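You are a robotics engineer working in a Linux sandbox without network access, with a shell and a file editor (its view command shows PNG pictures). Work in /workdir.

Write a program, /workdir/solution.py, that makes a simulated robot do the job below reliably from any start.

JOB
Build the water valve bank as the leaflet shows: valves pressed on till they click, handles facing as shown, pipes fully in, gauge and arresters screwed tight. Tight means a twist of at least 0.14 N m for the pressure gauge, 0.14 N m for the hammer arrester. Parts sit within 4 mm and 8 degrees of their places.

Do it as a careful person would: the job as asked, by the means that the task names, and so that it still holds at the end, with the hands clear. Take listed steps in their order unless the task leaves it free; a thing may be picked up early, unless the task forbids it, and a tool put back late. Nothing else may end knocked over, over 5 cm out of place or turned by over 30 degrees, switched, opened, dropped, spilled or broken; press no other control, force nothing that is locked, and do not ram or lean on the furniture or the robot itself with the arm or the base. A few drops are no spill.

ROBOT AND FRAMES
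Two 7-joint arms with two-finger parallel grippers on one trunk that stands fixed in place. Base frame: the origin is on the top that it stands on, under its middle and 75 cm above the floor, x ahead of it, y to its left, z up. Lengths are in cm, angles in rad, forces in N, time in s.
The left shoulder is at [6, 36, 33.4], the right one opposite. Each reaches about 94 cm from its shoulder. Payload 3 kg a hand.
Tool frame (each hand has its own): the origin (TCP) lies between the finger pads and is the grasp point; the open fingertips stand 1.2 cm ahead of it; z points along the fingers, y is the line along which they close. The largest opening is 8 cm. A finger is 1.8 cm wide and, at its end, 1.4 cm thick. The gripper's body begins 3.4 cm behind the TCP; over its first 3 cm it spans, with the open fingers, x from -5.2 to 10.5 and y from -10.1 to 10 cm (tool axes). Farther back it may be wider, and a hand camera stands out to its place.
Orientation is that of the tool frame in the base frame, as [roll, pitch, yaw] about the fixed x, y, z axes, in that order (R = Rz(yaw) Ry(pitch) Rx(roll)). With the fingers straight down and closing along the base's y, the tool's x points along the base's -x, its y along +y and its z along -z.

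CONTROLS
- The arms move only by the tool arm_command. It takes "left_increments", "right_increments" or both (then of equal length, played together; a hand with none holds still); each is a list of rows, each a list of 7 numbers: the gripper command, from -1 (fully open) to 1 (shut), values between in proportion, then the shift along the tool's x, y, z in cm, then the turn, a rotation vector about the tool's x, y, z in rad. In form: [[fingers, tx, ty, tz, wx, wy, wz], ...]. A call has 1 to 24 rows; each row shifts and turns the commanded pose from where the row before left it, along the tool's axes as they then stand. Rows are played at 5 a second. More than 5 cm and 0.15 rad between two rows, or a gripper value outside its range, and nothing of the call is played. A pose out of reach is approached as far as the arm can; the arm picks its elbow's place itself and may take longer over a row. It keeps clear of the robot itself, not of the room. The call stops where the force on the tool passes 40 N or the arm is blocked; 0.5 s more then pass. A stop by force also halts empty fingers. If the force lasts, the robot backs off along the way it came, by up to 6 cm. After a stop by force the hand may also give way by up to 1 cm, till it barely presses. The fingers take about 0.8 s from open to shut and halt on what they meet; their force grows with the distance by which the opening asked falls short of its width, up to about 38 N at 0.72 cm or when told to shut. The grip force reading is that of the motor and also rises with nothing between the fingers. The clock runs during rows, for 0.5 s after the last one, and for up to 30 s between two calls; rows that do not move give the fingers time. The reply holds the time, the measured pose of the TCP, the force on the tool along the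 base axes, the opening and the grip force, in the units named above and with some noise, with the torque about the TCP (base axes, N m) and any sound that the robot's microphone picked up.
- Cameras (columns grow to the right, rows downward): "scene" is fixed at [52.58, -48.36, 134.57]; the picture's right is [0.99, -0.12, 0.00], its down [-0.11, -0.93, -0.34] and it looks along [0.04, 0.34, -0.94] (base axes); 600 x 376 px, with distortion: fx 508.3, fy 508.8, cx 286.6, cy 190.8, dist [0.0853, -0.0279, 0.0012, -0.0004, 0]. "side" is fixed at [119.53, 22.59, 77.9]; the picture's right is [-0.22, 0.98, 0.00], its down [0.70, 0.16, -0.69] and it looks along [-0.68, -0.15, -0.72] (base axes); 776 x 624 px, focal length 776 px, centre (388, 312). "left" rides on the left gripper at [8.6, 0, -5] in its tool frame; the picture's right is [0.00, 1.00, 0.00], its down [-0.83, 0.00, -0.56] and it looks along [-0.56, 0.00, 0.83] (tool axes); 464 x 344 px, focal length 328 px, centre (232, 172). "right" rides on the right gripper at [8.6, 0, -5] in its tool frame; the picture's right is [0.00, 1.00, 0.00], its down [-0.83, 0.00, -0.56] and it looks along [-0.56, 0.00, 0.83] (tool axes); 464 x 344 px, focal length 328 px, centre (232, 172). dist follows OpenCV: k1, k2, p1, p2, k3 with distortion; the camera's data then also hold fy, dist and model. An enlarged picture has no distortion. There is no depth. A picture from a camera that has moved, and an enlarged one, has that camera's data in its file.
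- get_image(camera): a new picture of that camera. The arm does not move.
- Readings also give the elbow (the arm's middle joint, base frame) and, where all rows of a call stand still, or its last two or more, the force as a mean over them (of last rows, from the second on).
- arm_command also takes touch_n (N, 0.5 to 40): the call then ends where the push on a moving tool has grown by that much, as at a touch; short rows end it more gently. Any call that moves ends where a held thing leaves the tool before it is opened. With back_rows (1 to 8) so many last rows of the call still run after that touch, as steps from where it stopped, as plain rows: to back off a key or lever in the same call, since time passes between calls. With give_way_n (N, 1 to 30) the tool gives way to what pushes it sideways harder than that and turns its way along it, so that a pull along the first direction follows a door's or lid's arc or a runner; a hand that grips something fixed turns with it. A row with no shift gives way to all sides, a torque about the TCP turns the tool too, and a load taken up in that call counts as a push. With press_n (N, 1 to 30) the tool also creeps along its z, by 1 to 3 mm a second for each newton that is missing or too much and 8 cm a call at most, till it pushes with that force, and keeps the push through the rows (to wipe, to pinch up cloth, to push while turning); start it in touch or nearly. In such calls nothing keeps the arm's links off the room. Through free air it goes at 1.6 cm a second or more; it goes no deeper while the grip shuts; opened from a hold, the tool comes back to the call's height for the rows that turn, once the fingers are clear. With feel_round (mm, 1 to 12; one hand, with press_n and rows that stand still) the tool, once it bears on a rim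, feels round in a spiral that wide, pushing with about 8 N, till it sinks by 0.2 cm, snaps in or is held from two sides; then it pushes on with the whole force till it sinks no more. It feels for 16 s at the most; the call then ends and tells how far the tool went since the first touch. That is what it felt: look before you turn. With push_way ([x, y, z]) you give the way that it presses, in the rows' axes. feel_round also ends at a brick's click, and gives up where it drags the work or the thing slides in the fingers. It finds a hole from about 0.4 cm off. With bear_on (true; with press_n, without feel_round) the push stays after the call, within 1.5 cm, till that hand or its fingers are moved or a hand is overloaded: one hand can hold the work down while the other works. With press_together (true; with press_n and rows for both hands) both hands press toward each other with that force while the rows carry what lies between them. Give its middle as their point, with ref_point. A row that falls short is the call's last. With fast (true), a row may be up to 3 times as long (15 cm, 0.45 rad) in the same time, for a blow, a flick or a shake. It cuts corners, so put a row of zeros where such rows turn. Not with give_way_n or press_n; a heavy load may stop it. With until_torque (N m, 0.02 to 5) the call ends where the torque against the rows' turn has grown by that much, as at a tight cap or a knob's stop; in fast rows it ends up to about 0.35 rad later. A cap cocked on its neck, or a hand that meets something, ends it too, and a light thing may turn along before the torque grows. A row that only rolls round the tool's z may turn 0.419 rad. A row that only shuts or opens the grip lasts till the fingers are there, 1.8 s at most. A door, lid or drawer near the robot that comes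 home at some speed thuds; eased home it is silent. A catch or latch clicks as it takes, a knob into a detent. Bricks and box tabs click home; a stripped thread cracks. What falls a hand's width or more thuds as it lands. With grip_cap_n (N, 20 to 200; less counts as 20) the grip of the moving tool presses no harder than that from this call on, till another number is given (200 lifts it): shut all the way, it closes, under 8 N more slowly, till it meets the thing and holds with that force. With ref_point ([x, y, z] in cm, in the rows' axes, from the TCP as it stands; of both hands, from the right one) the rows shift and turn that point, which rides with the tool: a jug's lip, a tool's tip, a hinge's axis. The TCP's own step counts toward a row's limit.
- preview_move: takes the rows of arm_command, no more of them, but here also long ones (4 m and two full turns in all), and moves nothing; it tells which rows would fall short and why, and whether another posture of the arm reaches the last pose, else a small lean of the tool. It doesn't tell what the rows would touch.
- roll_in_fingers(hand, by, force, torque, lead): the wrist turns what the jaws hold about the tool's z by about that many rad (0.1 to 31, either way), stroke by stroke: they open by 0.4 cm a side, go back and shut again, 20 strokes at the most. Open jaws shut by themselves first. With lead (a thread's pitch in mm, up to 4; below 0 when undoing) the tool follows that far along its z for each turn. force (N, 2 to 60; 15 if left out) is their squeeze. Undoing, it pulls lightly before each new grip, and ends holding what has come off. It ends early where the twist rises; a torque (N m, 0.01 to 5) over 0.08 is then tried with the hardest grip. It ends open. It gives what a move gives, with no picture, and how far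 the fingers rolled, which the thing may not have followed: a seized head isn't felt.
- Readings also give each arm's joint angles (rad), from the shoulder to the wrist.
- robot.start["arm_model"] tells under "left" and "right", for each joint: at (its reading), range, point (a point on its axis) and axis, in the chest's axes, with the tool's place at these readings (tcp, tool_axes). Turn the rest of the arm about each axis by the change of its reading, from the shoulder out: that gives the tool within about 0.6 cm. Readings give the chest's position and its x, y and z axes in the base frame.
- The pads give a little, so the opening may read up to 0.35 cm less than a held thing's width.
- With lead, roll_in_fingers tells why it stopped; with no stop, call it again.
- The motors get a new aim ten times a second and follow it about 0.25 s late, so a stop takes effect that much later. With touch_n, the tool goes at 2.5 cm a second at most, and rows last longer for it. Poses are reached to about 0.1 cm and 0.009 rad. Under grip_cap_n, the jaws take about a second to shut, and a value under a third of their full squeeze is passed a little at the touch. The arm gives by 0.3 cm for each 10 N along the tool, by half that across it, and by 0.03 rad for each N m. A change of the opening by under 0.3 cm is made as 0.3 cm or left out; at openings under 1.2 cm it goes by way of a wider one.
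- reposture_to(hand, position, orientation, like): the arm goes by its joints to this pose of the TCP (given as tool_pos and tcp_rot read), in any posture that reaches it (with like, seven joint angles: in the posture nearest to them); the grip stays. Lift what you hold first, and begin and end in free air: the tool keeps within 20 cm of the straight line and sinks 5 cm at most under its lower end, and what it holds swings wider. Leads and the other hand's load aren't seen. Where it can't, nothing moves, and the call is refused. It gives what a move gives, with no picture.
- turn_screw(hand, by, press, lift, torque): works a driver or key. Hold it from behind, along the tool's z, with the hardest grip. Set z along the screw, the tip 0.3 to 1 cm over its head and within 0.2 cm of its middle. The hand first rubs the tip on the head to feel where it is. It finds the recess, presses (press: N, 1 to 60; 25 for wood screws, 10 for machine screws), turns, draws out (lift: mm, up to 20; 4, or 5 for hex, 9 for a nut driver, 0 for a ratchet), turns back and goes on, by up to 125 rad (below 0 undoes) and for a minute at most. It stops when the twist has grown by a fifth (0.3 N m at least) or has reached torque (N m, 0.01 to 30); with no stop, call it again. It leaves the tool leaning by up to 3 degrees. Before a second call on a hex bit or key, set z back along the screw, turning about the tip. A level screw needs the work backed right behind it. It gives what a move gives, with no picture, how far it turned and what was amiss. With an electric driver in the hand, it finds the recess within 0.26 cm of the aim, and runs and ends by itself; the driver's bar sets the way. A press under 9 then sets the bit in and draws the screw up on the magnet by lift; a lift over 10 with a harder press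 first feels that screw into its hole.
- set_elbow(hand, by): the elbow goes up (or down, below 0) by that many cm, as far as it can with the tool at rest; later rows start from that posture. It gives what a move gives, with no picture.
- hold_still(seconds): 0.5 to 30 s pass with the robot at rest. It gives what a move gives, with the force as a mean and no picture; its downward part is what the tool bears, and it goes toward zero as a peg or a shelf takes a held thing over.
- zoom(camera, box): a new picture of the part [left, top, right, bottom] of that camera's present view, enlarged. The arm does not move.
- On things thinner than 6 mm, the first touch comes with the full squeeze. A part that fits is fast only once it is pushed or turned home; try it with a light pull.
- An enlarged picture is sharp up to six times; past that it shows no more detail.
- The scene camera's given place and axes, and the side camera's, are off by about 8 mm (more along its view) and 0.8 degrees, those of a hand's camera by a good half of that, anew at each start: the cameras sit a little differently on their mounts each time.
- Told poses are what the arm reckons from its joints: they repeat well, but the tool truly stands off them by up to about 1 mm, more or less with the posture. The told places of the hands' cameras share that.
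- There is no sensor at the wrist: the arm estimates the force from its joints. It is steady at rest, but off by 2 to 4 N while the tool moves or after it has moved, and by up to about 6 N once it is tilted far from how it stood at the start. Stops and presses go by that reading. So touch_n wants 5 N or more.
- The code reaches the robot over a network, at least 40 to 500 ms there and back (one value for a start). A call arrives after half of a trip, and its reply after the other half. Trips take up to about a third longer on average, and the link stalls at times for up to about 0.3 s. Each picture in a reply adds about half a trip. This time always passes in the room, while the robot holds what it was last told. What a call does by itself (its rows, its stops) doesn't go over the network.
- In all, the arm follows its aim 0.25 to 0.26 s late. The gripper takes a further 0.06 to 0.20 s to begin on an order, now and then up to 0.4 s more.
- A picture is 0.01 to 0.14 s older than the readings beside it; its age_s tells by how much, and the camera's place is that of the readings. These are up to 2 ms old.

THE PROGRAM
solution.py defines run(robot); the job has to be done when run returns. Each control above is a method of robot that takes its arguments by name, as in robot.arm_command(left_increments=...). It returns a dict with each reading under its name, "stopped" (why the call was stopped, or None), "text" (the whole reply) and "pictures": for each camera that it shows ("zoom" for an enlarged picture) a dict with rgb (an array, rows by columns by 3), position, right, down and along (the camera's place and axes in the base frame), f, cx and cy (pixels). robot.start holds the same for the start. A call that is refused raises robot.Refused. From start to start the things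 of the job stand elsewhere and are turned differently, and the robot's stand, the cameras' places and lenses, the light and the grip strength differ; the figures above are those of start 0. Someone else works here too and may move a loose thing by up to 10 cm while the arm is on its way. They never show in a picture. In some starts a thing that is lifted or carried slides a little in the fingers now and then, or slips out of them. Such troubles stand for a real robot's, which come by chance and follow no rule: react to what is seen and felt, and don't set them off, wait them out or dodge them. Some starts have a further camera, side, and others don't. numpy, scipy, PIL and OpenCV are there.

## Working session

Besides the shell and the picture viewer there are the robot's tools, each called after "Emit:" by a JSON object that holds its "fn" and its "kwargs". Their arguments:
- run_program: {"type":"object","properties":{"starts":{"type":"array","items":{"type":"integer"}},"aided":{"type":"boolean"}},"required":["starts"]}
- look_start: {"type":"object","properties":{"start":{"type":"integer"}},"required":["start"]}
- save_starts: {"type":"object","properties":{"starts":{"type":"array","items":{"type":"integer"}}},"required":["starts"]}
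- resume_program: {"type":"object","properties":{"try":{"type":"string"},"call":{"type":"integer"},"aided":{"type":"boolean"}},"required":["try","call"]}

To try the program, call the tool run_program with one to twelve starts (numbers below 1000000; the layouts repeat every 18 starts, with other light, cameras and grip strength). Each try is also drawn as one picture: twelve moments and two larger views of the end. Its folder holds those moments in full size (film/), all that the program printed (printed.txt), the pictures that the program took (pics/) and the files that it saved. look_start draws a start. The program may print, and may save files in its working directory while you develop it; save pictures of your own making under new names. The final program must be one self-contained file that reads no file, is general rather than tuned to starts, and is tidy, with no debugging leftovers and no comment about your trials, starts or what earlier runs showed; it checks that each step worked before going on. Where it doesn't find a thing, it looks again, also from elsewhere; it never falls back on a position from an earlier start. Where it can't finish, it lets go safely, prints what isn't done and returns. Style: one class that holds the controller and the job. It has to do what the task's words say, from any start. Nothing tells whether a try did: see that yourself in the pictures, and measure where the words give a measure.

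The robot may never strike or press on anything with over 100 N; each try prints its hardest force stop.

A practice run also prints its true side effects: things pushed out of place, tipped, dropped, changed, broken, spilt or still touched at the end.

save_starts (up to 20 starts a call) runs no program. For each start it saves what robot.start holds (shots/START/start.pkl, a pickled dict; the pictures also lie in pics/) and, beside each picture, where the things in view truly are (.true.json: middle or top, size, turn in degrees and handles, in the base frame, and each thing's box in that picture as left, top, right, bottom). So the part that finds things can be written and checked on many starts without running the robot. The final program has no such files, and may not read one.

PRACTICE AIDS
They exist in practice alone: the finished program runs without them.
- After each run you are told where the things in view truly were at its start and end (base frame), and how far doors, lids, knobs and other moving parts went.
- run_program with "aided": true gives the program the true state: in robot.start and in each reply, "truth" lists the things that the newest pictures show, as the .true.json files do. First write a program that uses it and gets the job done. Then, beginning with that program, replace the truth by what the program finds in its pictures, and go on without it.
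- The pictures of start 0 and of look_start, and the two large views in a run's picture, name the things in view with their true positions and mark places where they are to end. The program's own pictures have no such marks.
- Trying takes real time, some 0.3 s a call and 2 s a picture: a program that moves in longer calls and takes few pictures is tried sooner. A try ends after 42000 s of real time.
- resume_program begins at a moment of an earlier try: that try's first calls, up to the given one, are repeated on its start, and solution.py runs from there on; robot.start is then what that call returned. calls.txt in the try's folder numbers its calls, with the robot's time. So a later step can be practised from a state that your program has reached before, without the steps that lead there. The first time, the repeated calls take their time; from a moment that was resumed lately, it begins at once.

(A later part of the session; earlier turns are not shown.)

```bash
cd /workdir && ls && wc -l src/*.py && cat mk.sh && cat src/00_head.py src/10_geometry.py src/20_models.py
```

```text
dev
ev.sh
mk.sh
pics
rs.sh
runs
shots
solution.py
src
src_bak_015
src_bak_021
src_bak_024
start0
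tmp
tr.sh
   16 src/00_head.py
  185 src/10_geometry.py
  170 src/20_models.py
  278 src/30_vision.py
  260 src/35_search.py
  132 src/40_arm.py
  205 src/50_control.py
  249 src/60_looking.py
  215 src/70_handling.py
  192 src/80_joining.py
 1902 total
#!/bin/bash
cd /workdir; cat src/*.py "$@" > solution.py; python3 -c "import time; t=time.time(); import solution; print('import ok',round(time.time()-t,1))"
"""Builds the water valve bank with two arms, in the order of its leaflet.

Everything is found by matching shape models to the pictures. The hand cameras are calibrated on
the manifold, lying parts are stood up by passing them from hand to hand, and every joint is
checked by feel and by sight before the next one is begun. Lengths are in cm, angles in rad.
"""
import itertools
import math
from collections import Counter, namedtuple
from types import SimpleNamespace

import cv2
import numpy as np
from scipy.spatial import ConvexHull
from scipy.spatial.transform import Rotation

# ---------------------------------------------------------------- poses

X, Y, Z = np.eye(3)


def unit(v):
    v = np.asarray(v, float)
    return v / max(np.linalg.norm(v), 1e-12)


def rot(vector):
    return cv2.Rodrigues(np.array(vector, float))[0]


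def rotvec(matrix):
    return Rotation.from_matrix(matrix[..., :3, :3]).as_rotvec()


def frame(place=(0, 0, 0), axes=None):
    pose = np.eye(4)
    pose[:3, 3] = place
    if axes is not None:
        pose[:3, :3] = axes
    return pose


def turned(vector):
    return frame(axes=rot(vector))


def raised(pose, height):
    return frame(height * Z) @ pose


def backed(pose, distance):
    return pose @ frame(-distance * Z)


def inverse(pose):
    return frame(-pose[:3, 3] @ pose[:3, :3], pose[:3, :3].T)


def apply(pose, points):
    """The points carried by one pose, or by each of a stack of poses."""
    shift = pose[:3, 3] if pose.ndim == 2 else pose[:, None, :3, 3]
    return np.asarray(points, float) @ np.swapaxes(pose[..., :3, :3], -1, -2) + shift


def nudged(pose, step):
    """The pose after a small shift and turn along its own axes."""
    return pose @ frame(step[:3], rot(step[3:]))


def axes_from(z, x):
    z = unit(z)
    x = unit(x - z * (z @ x))
    return np.column_stack([x, np.cross(z, x), z])


def heading(angle):
    return np.array([math.cos(angle), math.sin(angle), 0.0])


def angle_between(a, b):
    return math.acos(float(np.clip(unit(a) @ unit(b), -1, 1)))


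def gap(a, b):
    """Distance and angle between two poses."""
    return np.linalg.norm(a[:3, 3] - b[:3, 3]), np.linalg.norm(rotvec(a[:3, :3].T @ b[:3, :3]))


def between(a, b, share):
    turn = rotvec(a[:3, :3].T @ b[:3, :3])
    return frame(a[:3, 3] + share * (b[:3, 3] - a[:3, 3]), a[:3, :3] @ rot(share * turn))


def around(count):
    return np.arange(count) * 2 * math.pi / count


# ---------------------------------------------------------------- shapes, made of convex solids

NOTHING, BLUE, RED, DARK, WHITE, BRASS, COPPER, STEEL, BEVEL, WOOD, PLAIN = range(11)
Solid = namedtuple("Solid", "tone corners normals offsets middle radius")
Skin = namedtuple("Skin", "points normals tones")


def body(shape, pose=None, **more):
    return SimpleNamespace(shape=shape, pose=np.eye(4) if pose is None else pose, **more)


def without(things, *left_out):
    return [thing for thing in things if not any(thing is other for other in left_out)]


def solid(tone, points):
    hull = ConvexHull(points)
    planes = np.unique(hull.equations.round(5), axis=0)
    corners = np.asarray(points, float)[hull.vertices]
    middle = (corners.min(0) + corners.max(0)) / 2
    return Solid(tone, corners, planes[:, :3], -planes[:, 3], middle,
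                 np.linalg.norm(corners - middle, axis=1).max())


def moved(shape, pose):
    return [solid(piece.tone, apply(pose, piece.corners)) for piece in shape]


def block(tone, xs, ys, zs, bevel=0.0):
    low, high = np.array([xs, ys, zs], float).T
    signs = np.array(list(itertools.product((-1, 1), repeat=3)))
    insets = bevel * np.array([[0, 1, 1], [1, 0, 1], [1, 1, 0], [.3, .3, 1], [.3, 1, .3], [1, .3, .3]])
    return solid(tone, np.vstack([(low + high) / 2 + signs * ((high - low) / 2 - i) for i in insets]))


def loft(*levels):
    """A plain solid through rectangles, each given as (z, xs, ys)."""
    return solid(PLAIN, [(x, y, z) for z, xs, ys in levels for x in xs for y in ys])


def lathe(tone, profile, at=(0, 0, 0), axis=Z, sides=24, phase=0.0):
    """A convex solid of revolution; the profile lists (height, radius)."""
    angles = phase + around(sides)
    grow = 1.0 if sides == 6 else 2 / (1 + math.cos(math.pi / sides))
    points = np.vstack([np.column_stack([r * grow * np.cos(angles), r * grow * np.sin(angles),
                                         np.full(sides, h)]) for h, r in profile])
    return solid(tone, apply(frame(at, axes_from(axis, Y if abs(axis[0]) > 0.9 else X)), points))


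def rod(tone, low, high, radius, **where):
    return lathe(tone, [(low, radius), (high, radius)], **where)


def capsule(radius, *centres):
    ways = [unit(way) for way in itertools.product((-1, 0, 1), repeat=3) if any(way)]
    return solid(PLAIN, [centre + radius * way for centre in centres for way in ways])


def corners_of(shape):
    return np.vstack([piece.corners for piece in shape])


def outside(piece, points):
    """How far at least each point is from the solid; negative inside it."""
    return (points @ piece.normals.T - piece.offsets).max(-1)


def skin(shape, spacing):
    """Evenly spread points on the outer surface of a shape."""
    found = []
    for piece in shape:
        hull = ConvexHull(piece.corners)
        points, normals = [], []
        for triangle, plane in zip(piece.corners[hull.simplices], hull.equations):
            count = math.ceil(np.linalg.norm(triangle - np.roll(triangle, 1, 0), axis=1).max() / spacing)
            i, j = np.triu_indices(count + 1)
            points.append(np.column_stack([i, j - i, count - j]) @ triangle / count)
            normals.append(np.tile(plane[:3], (len(i), 1)))
        points, normals = np.vstack(points), np.vstack(normals)
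        keep = np.unique(np.round(points / spacing + normals), axis=0, return_index=True)[1]
        for other in without(shape, piece):
            keep = keep[outside(other, points[keep] + 0.01 * normals[keep]) > 0]
        found.append((points[keep], normals[keep], np.full(len(keep), piece.tone)))
    return Skin(*map(np.concatenate, zip(*found)))


def distances(points, bodies, enough):
    """How far each point is from the bodies, as far as that is under `enough`."""
    flat, margin = np.reshape(points, (-1, 3)), max(enough, 0)
    least = np.full(len(flat), float(enough))
    for thing in (thing for thing in bodies if thing.shape):
        local, corners = apply(inverse(thing.pose), flat), corners_of(thing.shape)
        rows = np.flatnonzero(((local > corners.min(0) - margin) & (local < corners.max(0) + margin)).all(1))
        local = local[rows]
        for piece in thing.shape if len(rows) else ():
            near = ((local - piece.middle) ** 2).sum(1) < (piece.radius + margin) ** 2
            least[rows[near]] = np.minimum(least[rows[near]], outside(piece, local[near]))
    return least.reshape(np.shape(points)[:-1])


def clearance(points, bodies, enough):
    return distances(points, bodies, enough).min()


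# ---------------------------------------------------------------- the kit
# The manifold's frame: x along the bars toward the end studs, y from COLD to HOT, z up from the table.

BOARD_TOP, PLATE_TOP, SEAT_HEIGHT, PIPE_HEIGHT = 0.9, 2.17, 6.5, 10.2
BARS = {RED: 4.65, BLUE: -4.65}
PORTS = {RED: (-13.55, -8.03, -2.5), BLUE: (-13.55, -8.03, -2.5, 3.02)}
GAUGE_STUD, END_STUD = 5.25, 13.3
FOOT = 0.6  # a standing part whose middle is this near to the board cannot be beside it
TIGHT = 0.14  # N m


def manifold_shape():
    shape = [block(DARK, (-17.25, 17.25), (-8.5, 8.5), (BOARD_TOP, PLATE_TOP), 0.2)]
    for tone, y in BARS.items():
        bar = dict(at=(0, y, 4.25), axis=X)
        shape += [block(tone, (-2.55, 2.55), (y - 3.68, y - 2.2), (2.0, PLATE_TOP + 0.02)),
                  rod(COPPER, -15.8, 15.76, 1.38, **bar), rod(BRASS, -16.92, -15.8, 1.68, sides=6, **bar)]
        for x in (-10.79, 9.27):
            shape += [block(tone, (x - 0.72, x + 0.72), (y - 1.92, y + 1.92), (1.8, 4.53), 0.15),
                      rod(tone, x - 0.67, x + 0.67, 1.5, **bar)]
        for x in PORTS[tone]:
            shape += [rod(COPPER, 4.25, SEAT_HEIGHT, 1.14, at=(x, y, 0)),
                      lathe(COPPER, [(SEAT_HEIGHT, 0.74), (8.33, 0.74), (8.68, 0.6)], at=(x, y, 0))]
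        for x in (END_STUD, GAUGE_STUD) if tone == RED else (END_STUD,):
            shape += [rod(BRASS, 5.1, SEAT_HEIGHT, 1.18, at=(x, y, 0), sides=6, phase=math.pi / 6),
                      rod(BRASS, SEAT_HEIGHT, 7.68, 0.54, at=(x, y, 0))]
    return shape


def rack_shape():
    pegs = [*itertools.product((-22.5, -29.25, -36.05), (-6.72, 1.32)), (-26.2, 9.05),
            (35.1, 4.8), (22.3, 3.45), (27.9, 3.45)]
    collars = [*itertools.product((22.5, 27.5, 32.5), (-8.25, -2.87)), (37.2, -5.6)]
    return ([rod(WOOD, BOARD_TOP, 2.55, 0.68, at=(x, y, 0), sides=12) for x, y in pegs]
            + [rod(WOOD, BOARD_TOP, 2.9, 1.4, at=(x, y, 0), sides=12) for x, y in collars])


def valve_shape(tone):
    return [block(tone, (1.96, 2.77), (-0.49, 0.49), (1.23, 4.77), 0.22), rod(tone, 0.18, 0.7, 1.4),
            rod(tone, 5.3, 5.82, 1.4), rod(BRASS, 0, 6, 1.34), rod(STEEL, -0.01, 6.01, 0.9, sides=16),
            rod(BRASS, 1.2, 2.0, 0.43, at=3 * Z, axis=X, sides=12)]


def pipe_shape(tone):
    return [lathe(tone, [(0.01, 0.6), (0.15, 0.74), (9.85, 0.74), (9.99, 0.6)]), rod(DARK, 0, 10, 0.45, sides=16)]


def gauge_shape():
    return [rod(WHITE, 4.7, 4.88, 2.34, sides=32), rod(BRASS, 0, 1.4, 1.2), rod(DARK, -0.01, 1, 0.6, sides=12),
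            rod(BRASS, 1.4, 2.53, 0.69, sides=12), rod(STEEL, 2.52, 2.6, 2.24, sides=32),
            lathe(BEVEL, [(2.53, 2.24), (2.85, 2.5)], sides=32), rod(STEEL, 2.85, 4.5, 2.5, sides=32),
            lathe(BEVEL, [(4.5, 2.5), (4.87, 2.34)], sides=32)]


def arrester_shape():
    return [rod(WHITE, 4.6, 7.1, 1.24), rod(BRASS, 0, 1.2, 1.17),
            lathe(COPPER, [(1.2, 0.92), (2.3, 1.18), (8.88, 1.18), (9.6, 0.9), (9.7, 0.4)])]


Rest = namedtuple("Rest", "pose headings key anchors usual")


def resting(shape, turns, headings, anchors, usual=False):
    """How the shape, turned in that order, rests on the level z = 0.

    With it go the number of headings to try, and the solids whose tone gives it away in a picture.
    """
    pose = np.eye(4)
    for turn in turns:
        pose = turned(turn) @ pose
    return Rest(raised(pose, -apply(pose, corners_of(shape))[:, 2].min()), headings, shape[anchors[0]].tone,
                [shape[k].middle for k in anchors], usual)


def pattern(name, shape, rests, **more):
    """What it takes to find a shape in a picture."""
    size = np.ptp(corners_of(shape), axis=0).max()
    return SimpleNamespace(name=name, shape=shape, skin=skin(shape, max(0.45, size / 35)), rests=rests, **more)


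QUARTER = math.pi / 2
MOUNT, PASS, SHIFT = range(3)
Grasp = namedtuple("Grasp", "pose width use cost")


def grasps(use, width, heights, spins, pitches=around(24), depths=(0, 0.35, 0.7), offset=0.0):
    """Tool poses in a part's frame: closing across its axis, pitched away from it, stopping short by a depth.

    They serve to MOUNT the part, to PASS it to the other hand, or just to SHIFT it to a better place.
    """
    return [Grasp(frame(height * Z + math.copysign(offset, math.cos(spin)) * heading(spin), rot((spin - QUARTER) * Z))
                  @ backed(turned((math.pi + pitch) * Y), depth), width, use, 2 * use + depth + 0.3 * k)
            for (k, height), spin, pitch, depth in itertools.product(enumerate(heights), spins, pitches, depths)]


def passing(width, heights, spins, **more):
    """Grasps that leave the part's top to the other hand, with the camera on the far side."""
    return [grasp for grasp in grasps(PASS, width, heights, spins, around(24)[4:21], **more) if grasp.pose[2, 0] < 0.01]


def round_grasps(width, top, low, low_width):
    return (grasps(MOUNT, width, [top], around(24), [0], (0, 0.5)) + passing(low_width, [low], around(24))
            + grasps(SHIFT, width, [top], around(24), [-0.17, -0.1, 0.1, 0.17, *around(24)], (0, 0.5)))


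def valve_grasps():
    beside = [QUARTER + half + sign * offset for half in (0, math.pi) for sign in (-1, 1) for offset in (0.1, 0.3, 0.62)]
    by_ends = [Grasp(frame(3 * Z, axes_from(heading(angle), heading(angle - QUARTER))) @ frame((aside, 0, -depth)),
                     6.0, SHIFT, 4 + depth + abs(aside))
               for angle in around(24) for aside in (-0.5, 0, 0.5) for depth in (0, 0.35, 0.7, 1.1, 1.4)]
    handle_in_view = [grasp._replace(cost=0.5 * (grasp.pose[0, 0] < 0))
                      for grasp in grasps(MOUNT, 2.7, [5.4], beside, [0], [0])]
    return (handle_in_view + by_ends + grasps(SHIFT, 2.7, [5.0], beside, depths=[0])
            + grasps(SHIFT, 4.15, (3.0, 2.2, 1.4), [0, math.pi], depths=(0, 0.4, 0.8), offset=0.7)
            + passing(4.15, (2.0, 2.5, 3.0), [0, math.pi], depths=(0, 0.3, 0.6), offset=0.7)
            + passing(2.7, (2.0, 2.5, 3.0), beside))


# The hand may stand askew to a grasp by these turns, at a cost: shutting squares the part.
SKEWS = [(turned((roll, 0, yaw)), abs(roll) + 3 * abs(yaw)) for roll in (0, -0.15, 0.15, -0.3, 0.3) for yaw in (0, -0.2, 0.2)]


def part(name, shape, rests, holds, entry, threaded=False, handle=False):
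    """A kind of part; `entry` is how high above its seat it stands when it only just meets its mate."""
    length = corners_of(shape)[:, 2].max()
    flips = [np.eye(4)] if threaded else [np.eye(4), frame(length * Z, rot(math.pi * X))]
    return pattern(name, shape, [resting(shape, *rest) for rest in rests], middle=length / 2 * Z,
                   core=np.linspace(0.15, 0.85, 6)[:, None] * length * Z, length=length, flips=flips,
                   girth=corners_of(shape)[:, 1].max(),
                   grasps=holds, entry=entry, threaded=threaded, handle=handle)


COLOUR_NAMES = {RED: "red", BLUE: "blue"}
STANDING, LYING = ((), 1, [0], True), ([QUARTER * X], 48, [0])
VALVES = {tone: part(f"{colour} valve", valve_shape(tone), [((), 18, [0, 2], True), ([QUARTER * X, 0.3 * Y], 24, [0, 1], True)],
                     valve_grasps(), 2.18, handle=True) for tone, colour in COLOUR_NAMES.items()}
PIPES = {tone: part(f"{colour} pipe", pipe_shape(tone), [STANDING, LYING], round_grasps(1.5, 7.6, 4.0, 1.5), 2.3)
         for tone, colour in COLOUR_NAMES.items()}
GAUGE = part("gauge", gauge_shape(), [STANDING, ([math.pi * X], 1, [1]), ([1.08 * X], 24, [0]), ([QUARTER * X], 24, [0]),
                                      ([QUARTER * X], 24, [1])], round_grasps(5.0, 3.8, 0.7, 2.2), 1.18, threaded=True)
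ARRESTER = part("arrester", arrester_shape(), [STANDING, LYING], round_grasps(2.4, 8.0, 4.2, 2.4), 1.18, threaded=True)
KINDS = [GAUGE, ARRESTER, *VALVES.values(), *PIPES.values()]

Seat = namedtuple("Seat", "name kind pose")


def leaflet_steps():
    """Every part's place on the manifold, in the leaflet's order. All handles point to the COLD side."""
    def seat(kind, where, x, tone, height=SEAT_HEIGHT):
        return Seat(f"{kind.name} {where}", kind, frame((x, BARS[tone], height), rot(-QUARTER * Z)))

    steps = [seat(GAUGE, "on the HOT bar", GAUGE_STUD, RED), seat(ARRESTER, "on the HOT bar", END_STUD, RED),
             seat(ARRESTER, "on the COLD bar", END_STUD, BLUE)]
    for kinds, height in ((VALVES, SEAT_HEIGHT), (PIPES, PIPE_HEIGHT)):
        steps += [seat(kinds[tone], f"at port {k + 1}", x, tone, height)
                  for tone in (RED, BLUE) for k, x in enumerate(PORTS[tone])]
    return steps


STEPS = leaflet_steps()
BOARD = [block(WOOD, (-40, 40), (-11.5, 17.4), (0, BOARD_TOP))]
RACK = rack_shape()
MANIFOLD = pattern("manifold", manifold_shape(), [Rest(np.eye(4), 90, RED, [(0, 1.71, PLATE_TOP)], True)])
LEAFLET = [loft((0, (-21.5, 21.5), (0, 17)), (26, (-21.5, 21.5), (14.8, 17)), (28, (-20, 20), (16, 16.5)))]
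BEHIND_BOARD = [loft((0, (-32, 24), (21.5, 45)), (28, (-32, 24), (35, 45)))]
TABLE = [block(PLAIN, (-60, 140), (-110, 110), (-5, 0))]


UNSEEN_TABLE = [block(PLAIN, (18, 110), (-45, 60), (0, 28))]
UNSEEN_PARTS = [block(PLAIN, (-45, 45), (-16, 20), (0, 11))]
```

```bash
cd /workdir && cat src/30_vision.py
```

```text
# ---------------------------------------------------------------- pictures

TINTS = {BLUE: ((-168, -158, -135, -125), (0.23, 0.4)), RED: ((-14, -5, 12, 19), (0.18, 0.36)),
         COPPER: ((13, 19, 29, 34), (0.25, 0.45)), BRASS: ((30, 35, 50, 58), (0.5, 0.68))}
TRUST = {BLUE: 1.0, RED: 1.0, WHITE: 0.8, DARK: 0.5, BRASS: 0.4, COPPER: 0.4}
SWELL = 0.04
WOOD_TINT = np.log([1.15, 1.0, 0.79])


def view_of(picture, mount, screens=()):
    """A picture with its camera.

    `mount` corrects the told place of the camera in all its pictures, `station` in this one alone.
    `screens` are bodies that may hide things.
    """
    rgb = np.asarray(picture["rgb"], np.float32) * mount.gain
    told = frame(picture["position"], axes_from(picture["along"], np.array(picture["right"], float)))
    return SimpleNamespace(rgb=rgb, size=np.array(rgb.shape[1::-1]), f=float(picture["f"]), told=told,
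                           centre=np.array([picture["cx"], picture["cy"]]) - 0.5,
                           mount=mount, station=body([]), screens=list(screens))


def camera_pose(view):
    return view.told @ view.mount.pose @ view.station.pose


def project(view, points):
    local = apply(inverse(camera_pose(view)), points)
    return view.centre + view.f * local[..., :2] / np.maximum(local[..., 2:], 0.1)


def rays_of(view, pixels):
    """The camera's place, and the way from it through each pixel."""
    pose, flat = camera_pose(view), (np.asarray(pixels, float) - view.centre) / view.f
    return pose[:3, 3], np.concatenate([flat, np.ones_like(flat[..., :1])], -1) @ pose[:3, :3].T


def in_picture(view, pixels, border=0):
    return ((pixels >= border) & (pixels <= view.size - 1 - border)).all(-1)


def sampled(image, pixels):
    where = np.asarray(pixels, np.float32)
    return cv2.remap(image, where[..., 0], where[..., 1], cv2.INTER_LINEAR, borderMode=cv2.BORDER_REPLICATE)


def scale_at(view, point):
    """Pixels per cm."""
    return view.f / max(apply(inverse(camera_pose(view)), point)[2], 1.0)


def ramp(value, low, high):
    return np.clip((value - low) / (high - low), 0, 1)


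def likeness(rgb, tone):
    """How much each colour looks like the tone, from 0 to about 1."""
    r, g, b = rgb[..., 0], rgb[..., 1], rgb[..., 2]
    top, least = np.maximum(np.maximum(r, g), b), np.minimum(np.minimum(r, g), b)
    vivid = (top - least) / (top + 12)
    if tone == DARK:
        return ramp(top, 125, 85) * ramp(np.abs(r - b), 34, 20)
    if tone == WHITE:
        greenish = np.maximum(g - (r + b) / 2, 0)
        return ramp(vivid, 0.26, 0.15) * (0.45 * ramp(top, 80, 130) + 0.75 * ramp(least - 4 * greenish, 120, 200))
    hue = np.degrees(np.arctan2(1.732 * (g - b), 2 * r - g - b))
    hues, vividness = TINTS[tone]
    if tone == BRASS:
        vivid = vivid + 0.03 * (hue - 37)
    return np.interp(hue, hues, (0, 1, 1, 0)).astype(np.float32) * ramp(vivid, *vividness) * ramp(top, 18, 42)


def cast(view, bodies, pixels):
    """Depth, body number and tone that each pixel would show."""
    eye, rays = rays_of(view, np.reshape(pixels, (-1, 2)))
    lengths = np.linalg.norm(rays, axis=1)
    axis = unit((rays / lengths[:, None]).mean(0))
    spread = math.acos(min((rays @ axis / lengths).min(), 1))
    depth = np.full(len(rays), np.inf)
    owner, tone = np.full(len(rays), -1), np.zeros(len(rays), int)
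    for number, thing in enumerate(bodies):
        start, centre, ways = apply(inverse(thing.pose), eye), axis @ thing.pose[:3, :3], rays @ thing.pose[:3, :3]
        for piece in thing.shape:
            toward = piece.middle - start
            distance = math.sqrt(toward @ toward)
            cone = math.asin(piece.radius / distance) if distance > piece.radius else math.pi
            if cone + spread < math.pi and centre @ toward < distance * math.cos(cone + spread):
                continue
            near = np.flatnonzero(ways @ toward >= distance * math.cos(cone) * lengths)
            slope = (piece.normals @ ways[near].T).astype(np.float32)
            slope[slope == 0] = 1e-9
            steps = (piece.offsets - piece.normals @ start).astype(np.float32)[:, None] / slope
            enter = np.where(slope < 0, steps, -np.inf).max(0)
            hit = (enter < np.where(slope > 0, steps, np.inf).min(0)) & (enter > 0) & (enter < depth[near])
            near = near[hit]
            depth[near], owner[near], tone[near] = enter[hit], number, piece.tone
    return depth, owner, tone


def pixel_grid(view, thing, count):
    """About that many pixels, spread over the thing's part of the picture."""
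    corners = project(view, apply(thing.pose, corners_of(thing.shape)))
    low, high = np.maximum(corners.min(0) - 4, 1), np.minimum(corners.max(0) + 4, view.size - 2)
    if (high - low).min() < 6:
        return None
    stride = max(math.sqrt((high - low).prod() / count), 1.0)
    return np.stack(np.meshgrid(*(np.arange(a, b, stride) for a, b in zip(low, high))), -1)


def balance(views, board, others):
    """Colour gains that take the cast out of these views of the board; its sheen is left alone."""
    colours = []
    for view in views:
        if (grid := pixel_grid(view, board, 1500)) is not None:
            colours.append(sampled(view.rgb, grid).reshape(-1, 3)[cast(view, [board, *others, *view.screens], grid)[1] == 0])
    if sum(map(len, colours)) < 100:
        return np.ones(3, np.float32)
    tint = np.log(np.median(np.vstack(colours), 0) + 1)
    tint = tint - tint[1] - WOOD_TINT
    tint -= 0.6 * (tint @ unit(WOOD_TINT)) * unit(WOOD_TINT)
    return np.exp(tint.mean() - tint).astype(np.float32)


Edges = namedtuple("Edges", "points normals inner outer")


def expected_edges(view, thing, others):
    """Points on the visible borders between the thing's tones, and along its outline."""
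    grid = pixel_grid(view, thing, 9000 if len(thing.shape) > 10 else 1500)
    if grid is None:
        return None
    bodies = [thing, *others, *view.screens]

    def labels(pixels):
        depth, owner, tone = cast(view, bodies, pixels)
        return (owner * 16 + tone).reshape(pixels.shape[:-1]), depth.reshape(pixels.shape[:-1])

    label = labels(grid)[0]
    own = (label >= 0) & (label < 16)
    pairs = [(np.s_[:, :-1], np.s_[:, 1:]), (np.s_[:-1], np.s_[1:])]
    cuts = [(label[p] != label[q]) & (own[p] | own[q]) for p, q in pairs]
    a, b, first = (np.concatenate([source[pair[end]][cut] for pair, cut in zip(pairs, cuts)])
                   for source, end in ((grid, 0), (grid, 1), (label, 0)))
    if len(a) < 8:
        return None
    for _ in range(5):
        half = (a + b) / 2
        same = (labels(half)[0] == first)[:, None]
        a, b = np.where(same, half, a), np.where(same, b, half)
    (label_a, label_b), (depth_a, depth_b) = labels(np.stack([a, b]))
    swap = depth_b < depth_a
    inner, outer = np.where(swap, label_b, label_a), np.where(swap, label_a, label_b)
    spots = (a + b) / 2
    circle = np.column_stack([np.cos(around(12)), np.sin(around(12))])
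    nearby = labels(spots[:, None] + 1.3 * circle)[0]
    inside = nearby == inner[:, None]
    normals = -(inside @ circle)
    crossing = (outer >= 16) & (np.maximum(depth_a, depth_b) < np.minimum(depth_a, depth_b) + 0.05)
    keep = ((inner >= 0) & (inner < 16) & ~crossing & (outer % 16 != PLAIN) & (np.abs(inside.sum(1) - 6) <= 1)
            & (inside | (nearby == outer[:, None])).all(1) & (np.linalg.norm(normals, axis=1) > 3))
    if keep.sum() < 6:
        return None
    eye, rays = rays_of(view, spots[keep])
    points = apply(inverse(thing.pose), eye + rays * np.minimum(depth_a, depth_b)[keep, None])
    return Edges(points, normals[keep] / np.linalg.norm(normals[keep], axis=1)[:, None],
                 inner[keep], np.where(outer[keep] < 0, NOTHING, outer[keep] % 16))


def strongest_changes(colours, offsets, span):
    """Where the colour changes most along each row, for surfaces that mirror and have no tone to go by."""
    change = np.linalg.norm(colours[:, 2:] - colours[:, :-2], axis=2) / (colours[:, 1:-1].mean(2) + 60)
    places, rows = offsets[2:-2], np.arange(len(colours))
    peaks = (change[:, 1:-1] >= np.maximum(change[:, 2:], change[:, :-2])) & (np.abs(places) <= span)
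    best = np.argmax(np.minimum(change[:, 1:-1], 0.45) * peaks * np.exp(-0.7 * (places / span) ** 2), 1)
    before, peak, after = (change[rows, best + k] for k in range(3))
    between_pixels = np.clip((after - before) / (4 * peak - 2 * (before + after) + 1e-6), -0.5, 0.5)
    return places[best] + between_pixels, 0.7 * ramp(peak, 0.06, 0.24) * peaks[rows, best]


def measured_edges(view, thing, edges, span):
    """Where each expected edge is found along its normal, in pixels, and how clear it is."""
    spots = project(view, apply(thing.pose, edges.points))
    side = 3
    offsets = np.arange(-span - side - 1, span + side + 2)
    colours = sampled(view.rgb, spots[:, None] + offsets[:, None] * edges.normals[:, None])
    leaning, trust = np.zeros(colours.shape[:2]), np.zeros(len(spots))
    for tone, worth in TRUST.items():
        for tones, sign in ((edges.inner, 1), (edges.outer, -1)):
            rows = (tones == tone) & (edges.inner != edges.outer)
            if rows.any():
                leaning[rows] += sign * worth * likeness(colours[rows], tone)
                trust[rows] += worth
    total = np.cumsum(leaning, 1)
    drop = (2 * total[:, side:-side] - total[:, :-2 * side] - total[:, 2 * side:]) / side
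    places = offsets[side:-side] + 0.5
    best = np.argmax(drop * np.exp(-0.35 * (places / span) ** 2), 1)
    rows = np.arange(len(spots))
    clear = drop[rows, best] / np.maximum(trust, 0.1)
    window = colours[rows[:, None], best[:, None] + 1 + np.arange(2 * side)]
    contrast = window[:, 0] - window[:, -1]
    share = np.einsum("nkc,nc->nk", window - window[:, -1:], contrast) / ((contrast ** 2).sum(1)[:, None] + 1)
    found = places[best] + np.clip(np.clip(share, 0, 1).sum(1) - side, -1.5, 1.5)
    clear = ramp(clear, 0.25, 0.6)
    mirrors = (np.isin(edges.inner, (STEEL, BEVEL, BRASS, COPPER)) | (edges.outer == BEVEL)) & (clear < 0.3)
    if mirrors.any():
        found[mirrors], clear[mirrors] = strongest_changes(colours[mirrors], offsets, span)
        trust[mirrors] = 0.3
    usable = in_picture(view, spots + found[:, None] * edges.normals, side)
    return found, np.minimum(trust, 1) * usable, clear


def slopes(view, thing, edges):
    """Pixel motion along the edge normals for a nudge of the thing and for a nudge of the camera."""
    relative = inverse(camera_pose(view)) @ thing.pose
    local = apply(relative, edges.points)
    along = np.column_stack([edges.normals, -(edges.normals * local[:, :2]).sum(1) / local[:, 2]])
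    along *= view.f / local[:, 2:]
    in_thing = along @ relative[:3, :3]
    return np.hstack([in_thing, np.cross(edges.points, in_thing)]), -np.hstack([along, np.cross(local, along)])


def freedom(thing, shift, turn, axes=None, pivot=(0, 0, 0)):
    """Lets a fit move a body or camera from where it is: by about so much along and about the axes.

    The axes are the thing's own unless given; the turns are about the pivot, in its own frame.
    """
    to_axes = np.eye(3) if axes is None else axes[:3, :3].T @ thing.pose[:3, :3]
    motion = np.block([[to_axes, -to_axes @ np.cross(pivot, -np.eye(3))], [np.zeros((3, 3)), to_axes]])
    motion /= np.concatenate([np.broadcast_to(shift, 3), np.broadcast_to(turn, 3)])[:, None]
    return thing, thing.pose.copy(), motion.T @ motion


def fit(thing, views, others, free, spans=(0.8, 0.4, 0.2, 0.12)):
    """Moves whatever is free till the thing's edges lie on those in the pictures.

    Edges are sought within each of the spans in turn. A last unknown takes up how much too fat or
    thin the light makes the thing look. Returns the share of the edges found in place.
    """
    slots = {id(item): np.s_[6 * k:6 * k + 6] for k, (item, _, _) in enumerate(free)}
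    size, matched = 6 * len(free) + 1, 0.0
    for span in spans:
        sightings = [(view, edges) for view in views if (edges := expected_edges(view, thing, others))]
        if not sightings:
            return 0.0
        for _ in range(2):
            equations = []
            for view, edges in sightings:
                scale = scale_at(view, apply(thing.pose, edges.points.mean(0)))
                reach = int(np.clip(span * scale, 2, 40))
                found, trust, clear = measured_edges(view, thing, edges, reach)
                rows = np.zeros((len(found), size))
                rows[:, -1] = SWELL * scale + 0.3
                by_thing, by_camera = slopes(view, thing, edges)
                for item, slope in ((thing, by_thing), (view.mount, by_camera), (view.station, by_camera)):
                    if id(item) in slots:
                        rows[:, slots[id(item)]] = slope
                noise = 0.4 + 0.012 * scale + 0.12 * reach
                weights = trust * clear * min(1.0, 25 / max(trust @ clear, 1))
                equations.append((rows / noise, found / noise, weights, trust, clear > 0.3,
                                  np.full(len(found), (1.0 + 0.05 * scale) / noise)))
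            rows, misses, weights, trust, seen, limits = map(np.concatenate, zip(*equations))
            prior, pull = np.eye(size), np.zeros(size)
            for item, pose, information in free:
                back, slot = inverse(item.pose) @ pose, slots[id(item)]
                prior[slot, slot] = information
                pull[slot] = information @ np.concatenate([back[:3, 3], rotvec(back)])
            robust = weights
            for _ in range(5):
                step = np.linalg.solve(prior + (rows.T * robust) @ rows, pull + (rows.T * robust) @ misses)
                robust = weights / (1 + ((misses - rows @ step) / 1.5) ** 2)
            for item, _, _ in free:
                item.pose = nudged(item.pose, step[slots[id(item)]])
            matched = trust @ (seen & (np.abs(misses - rows @ step) < limits)) / max(trust.sum(), 50)
        if matched < 0.25:
            break
    return matched
```

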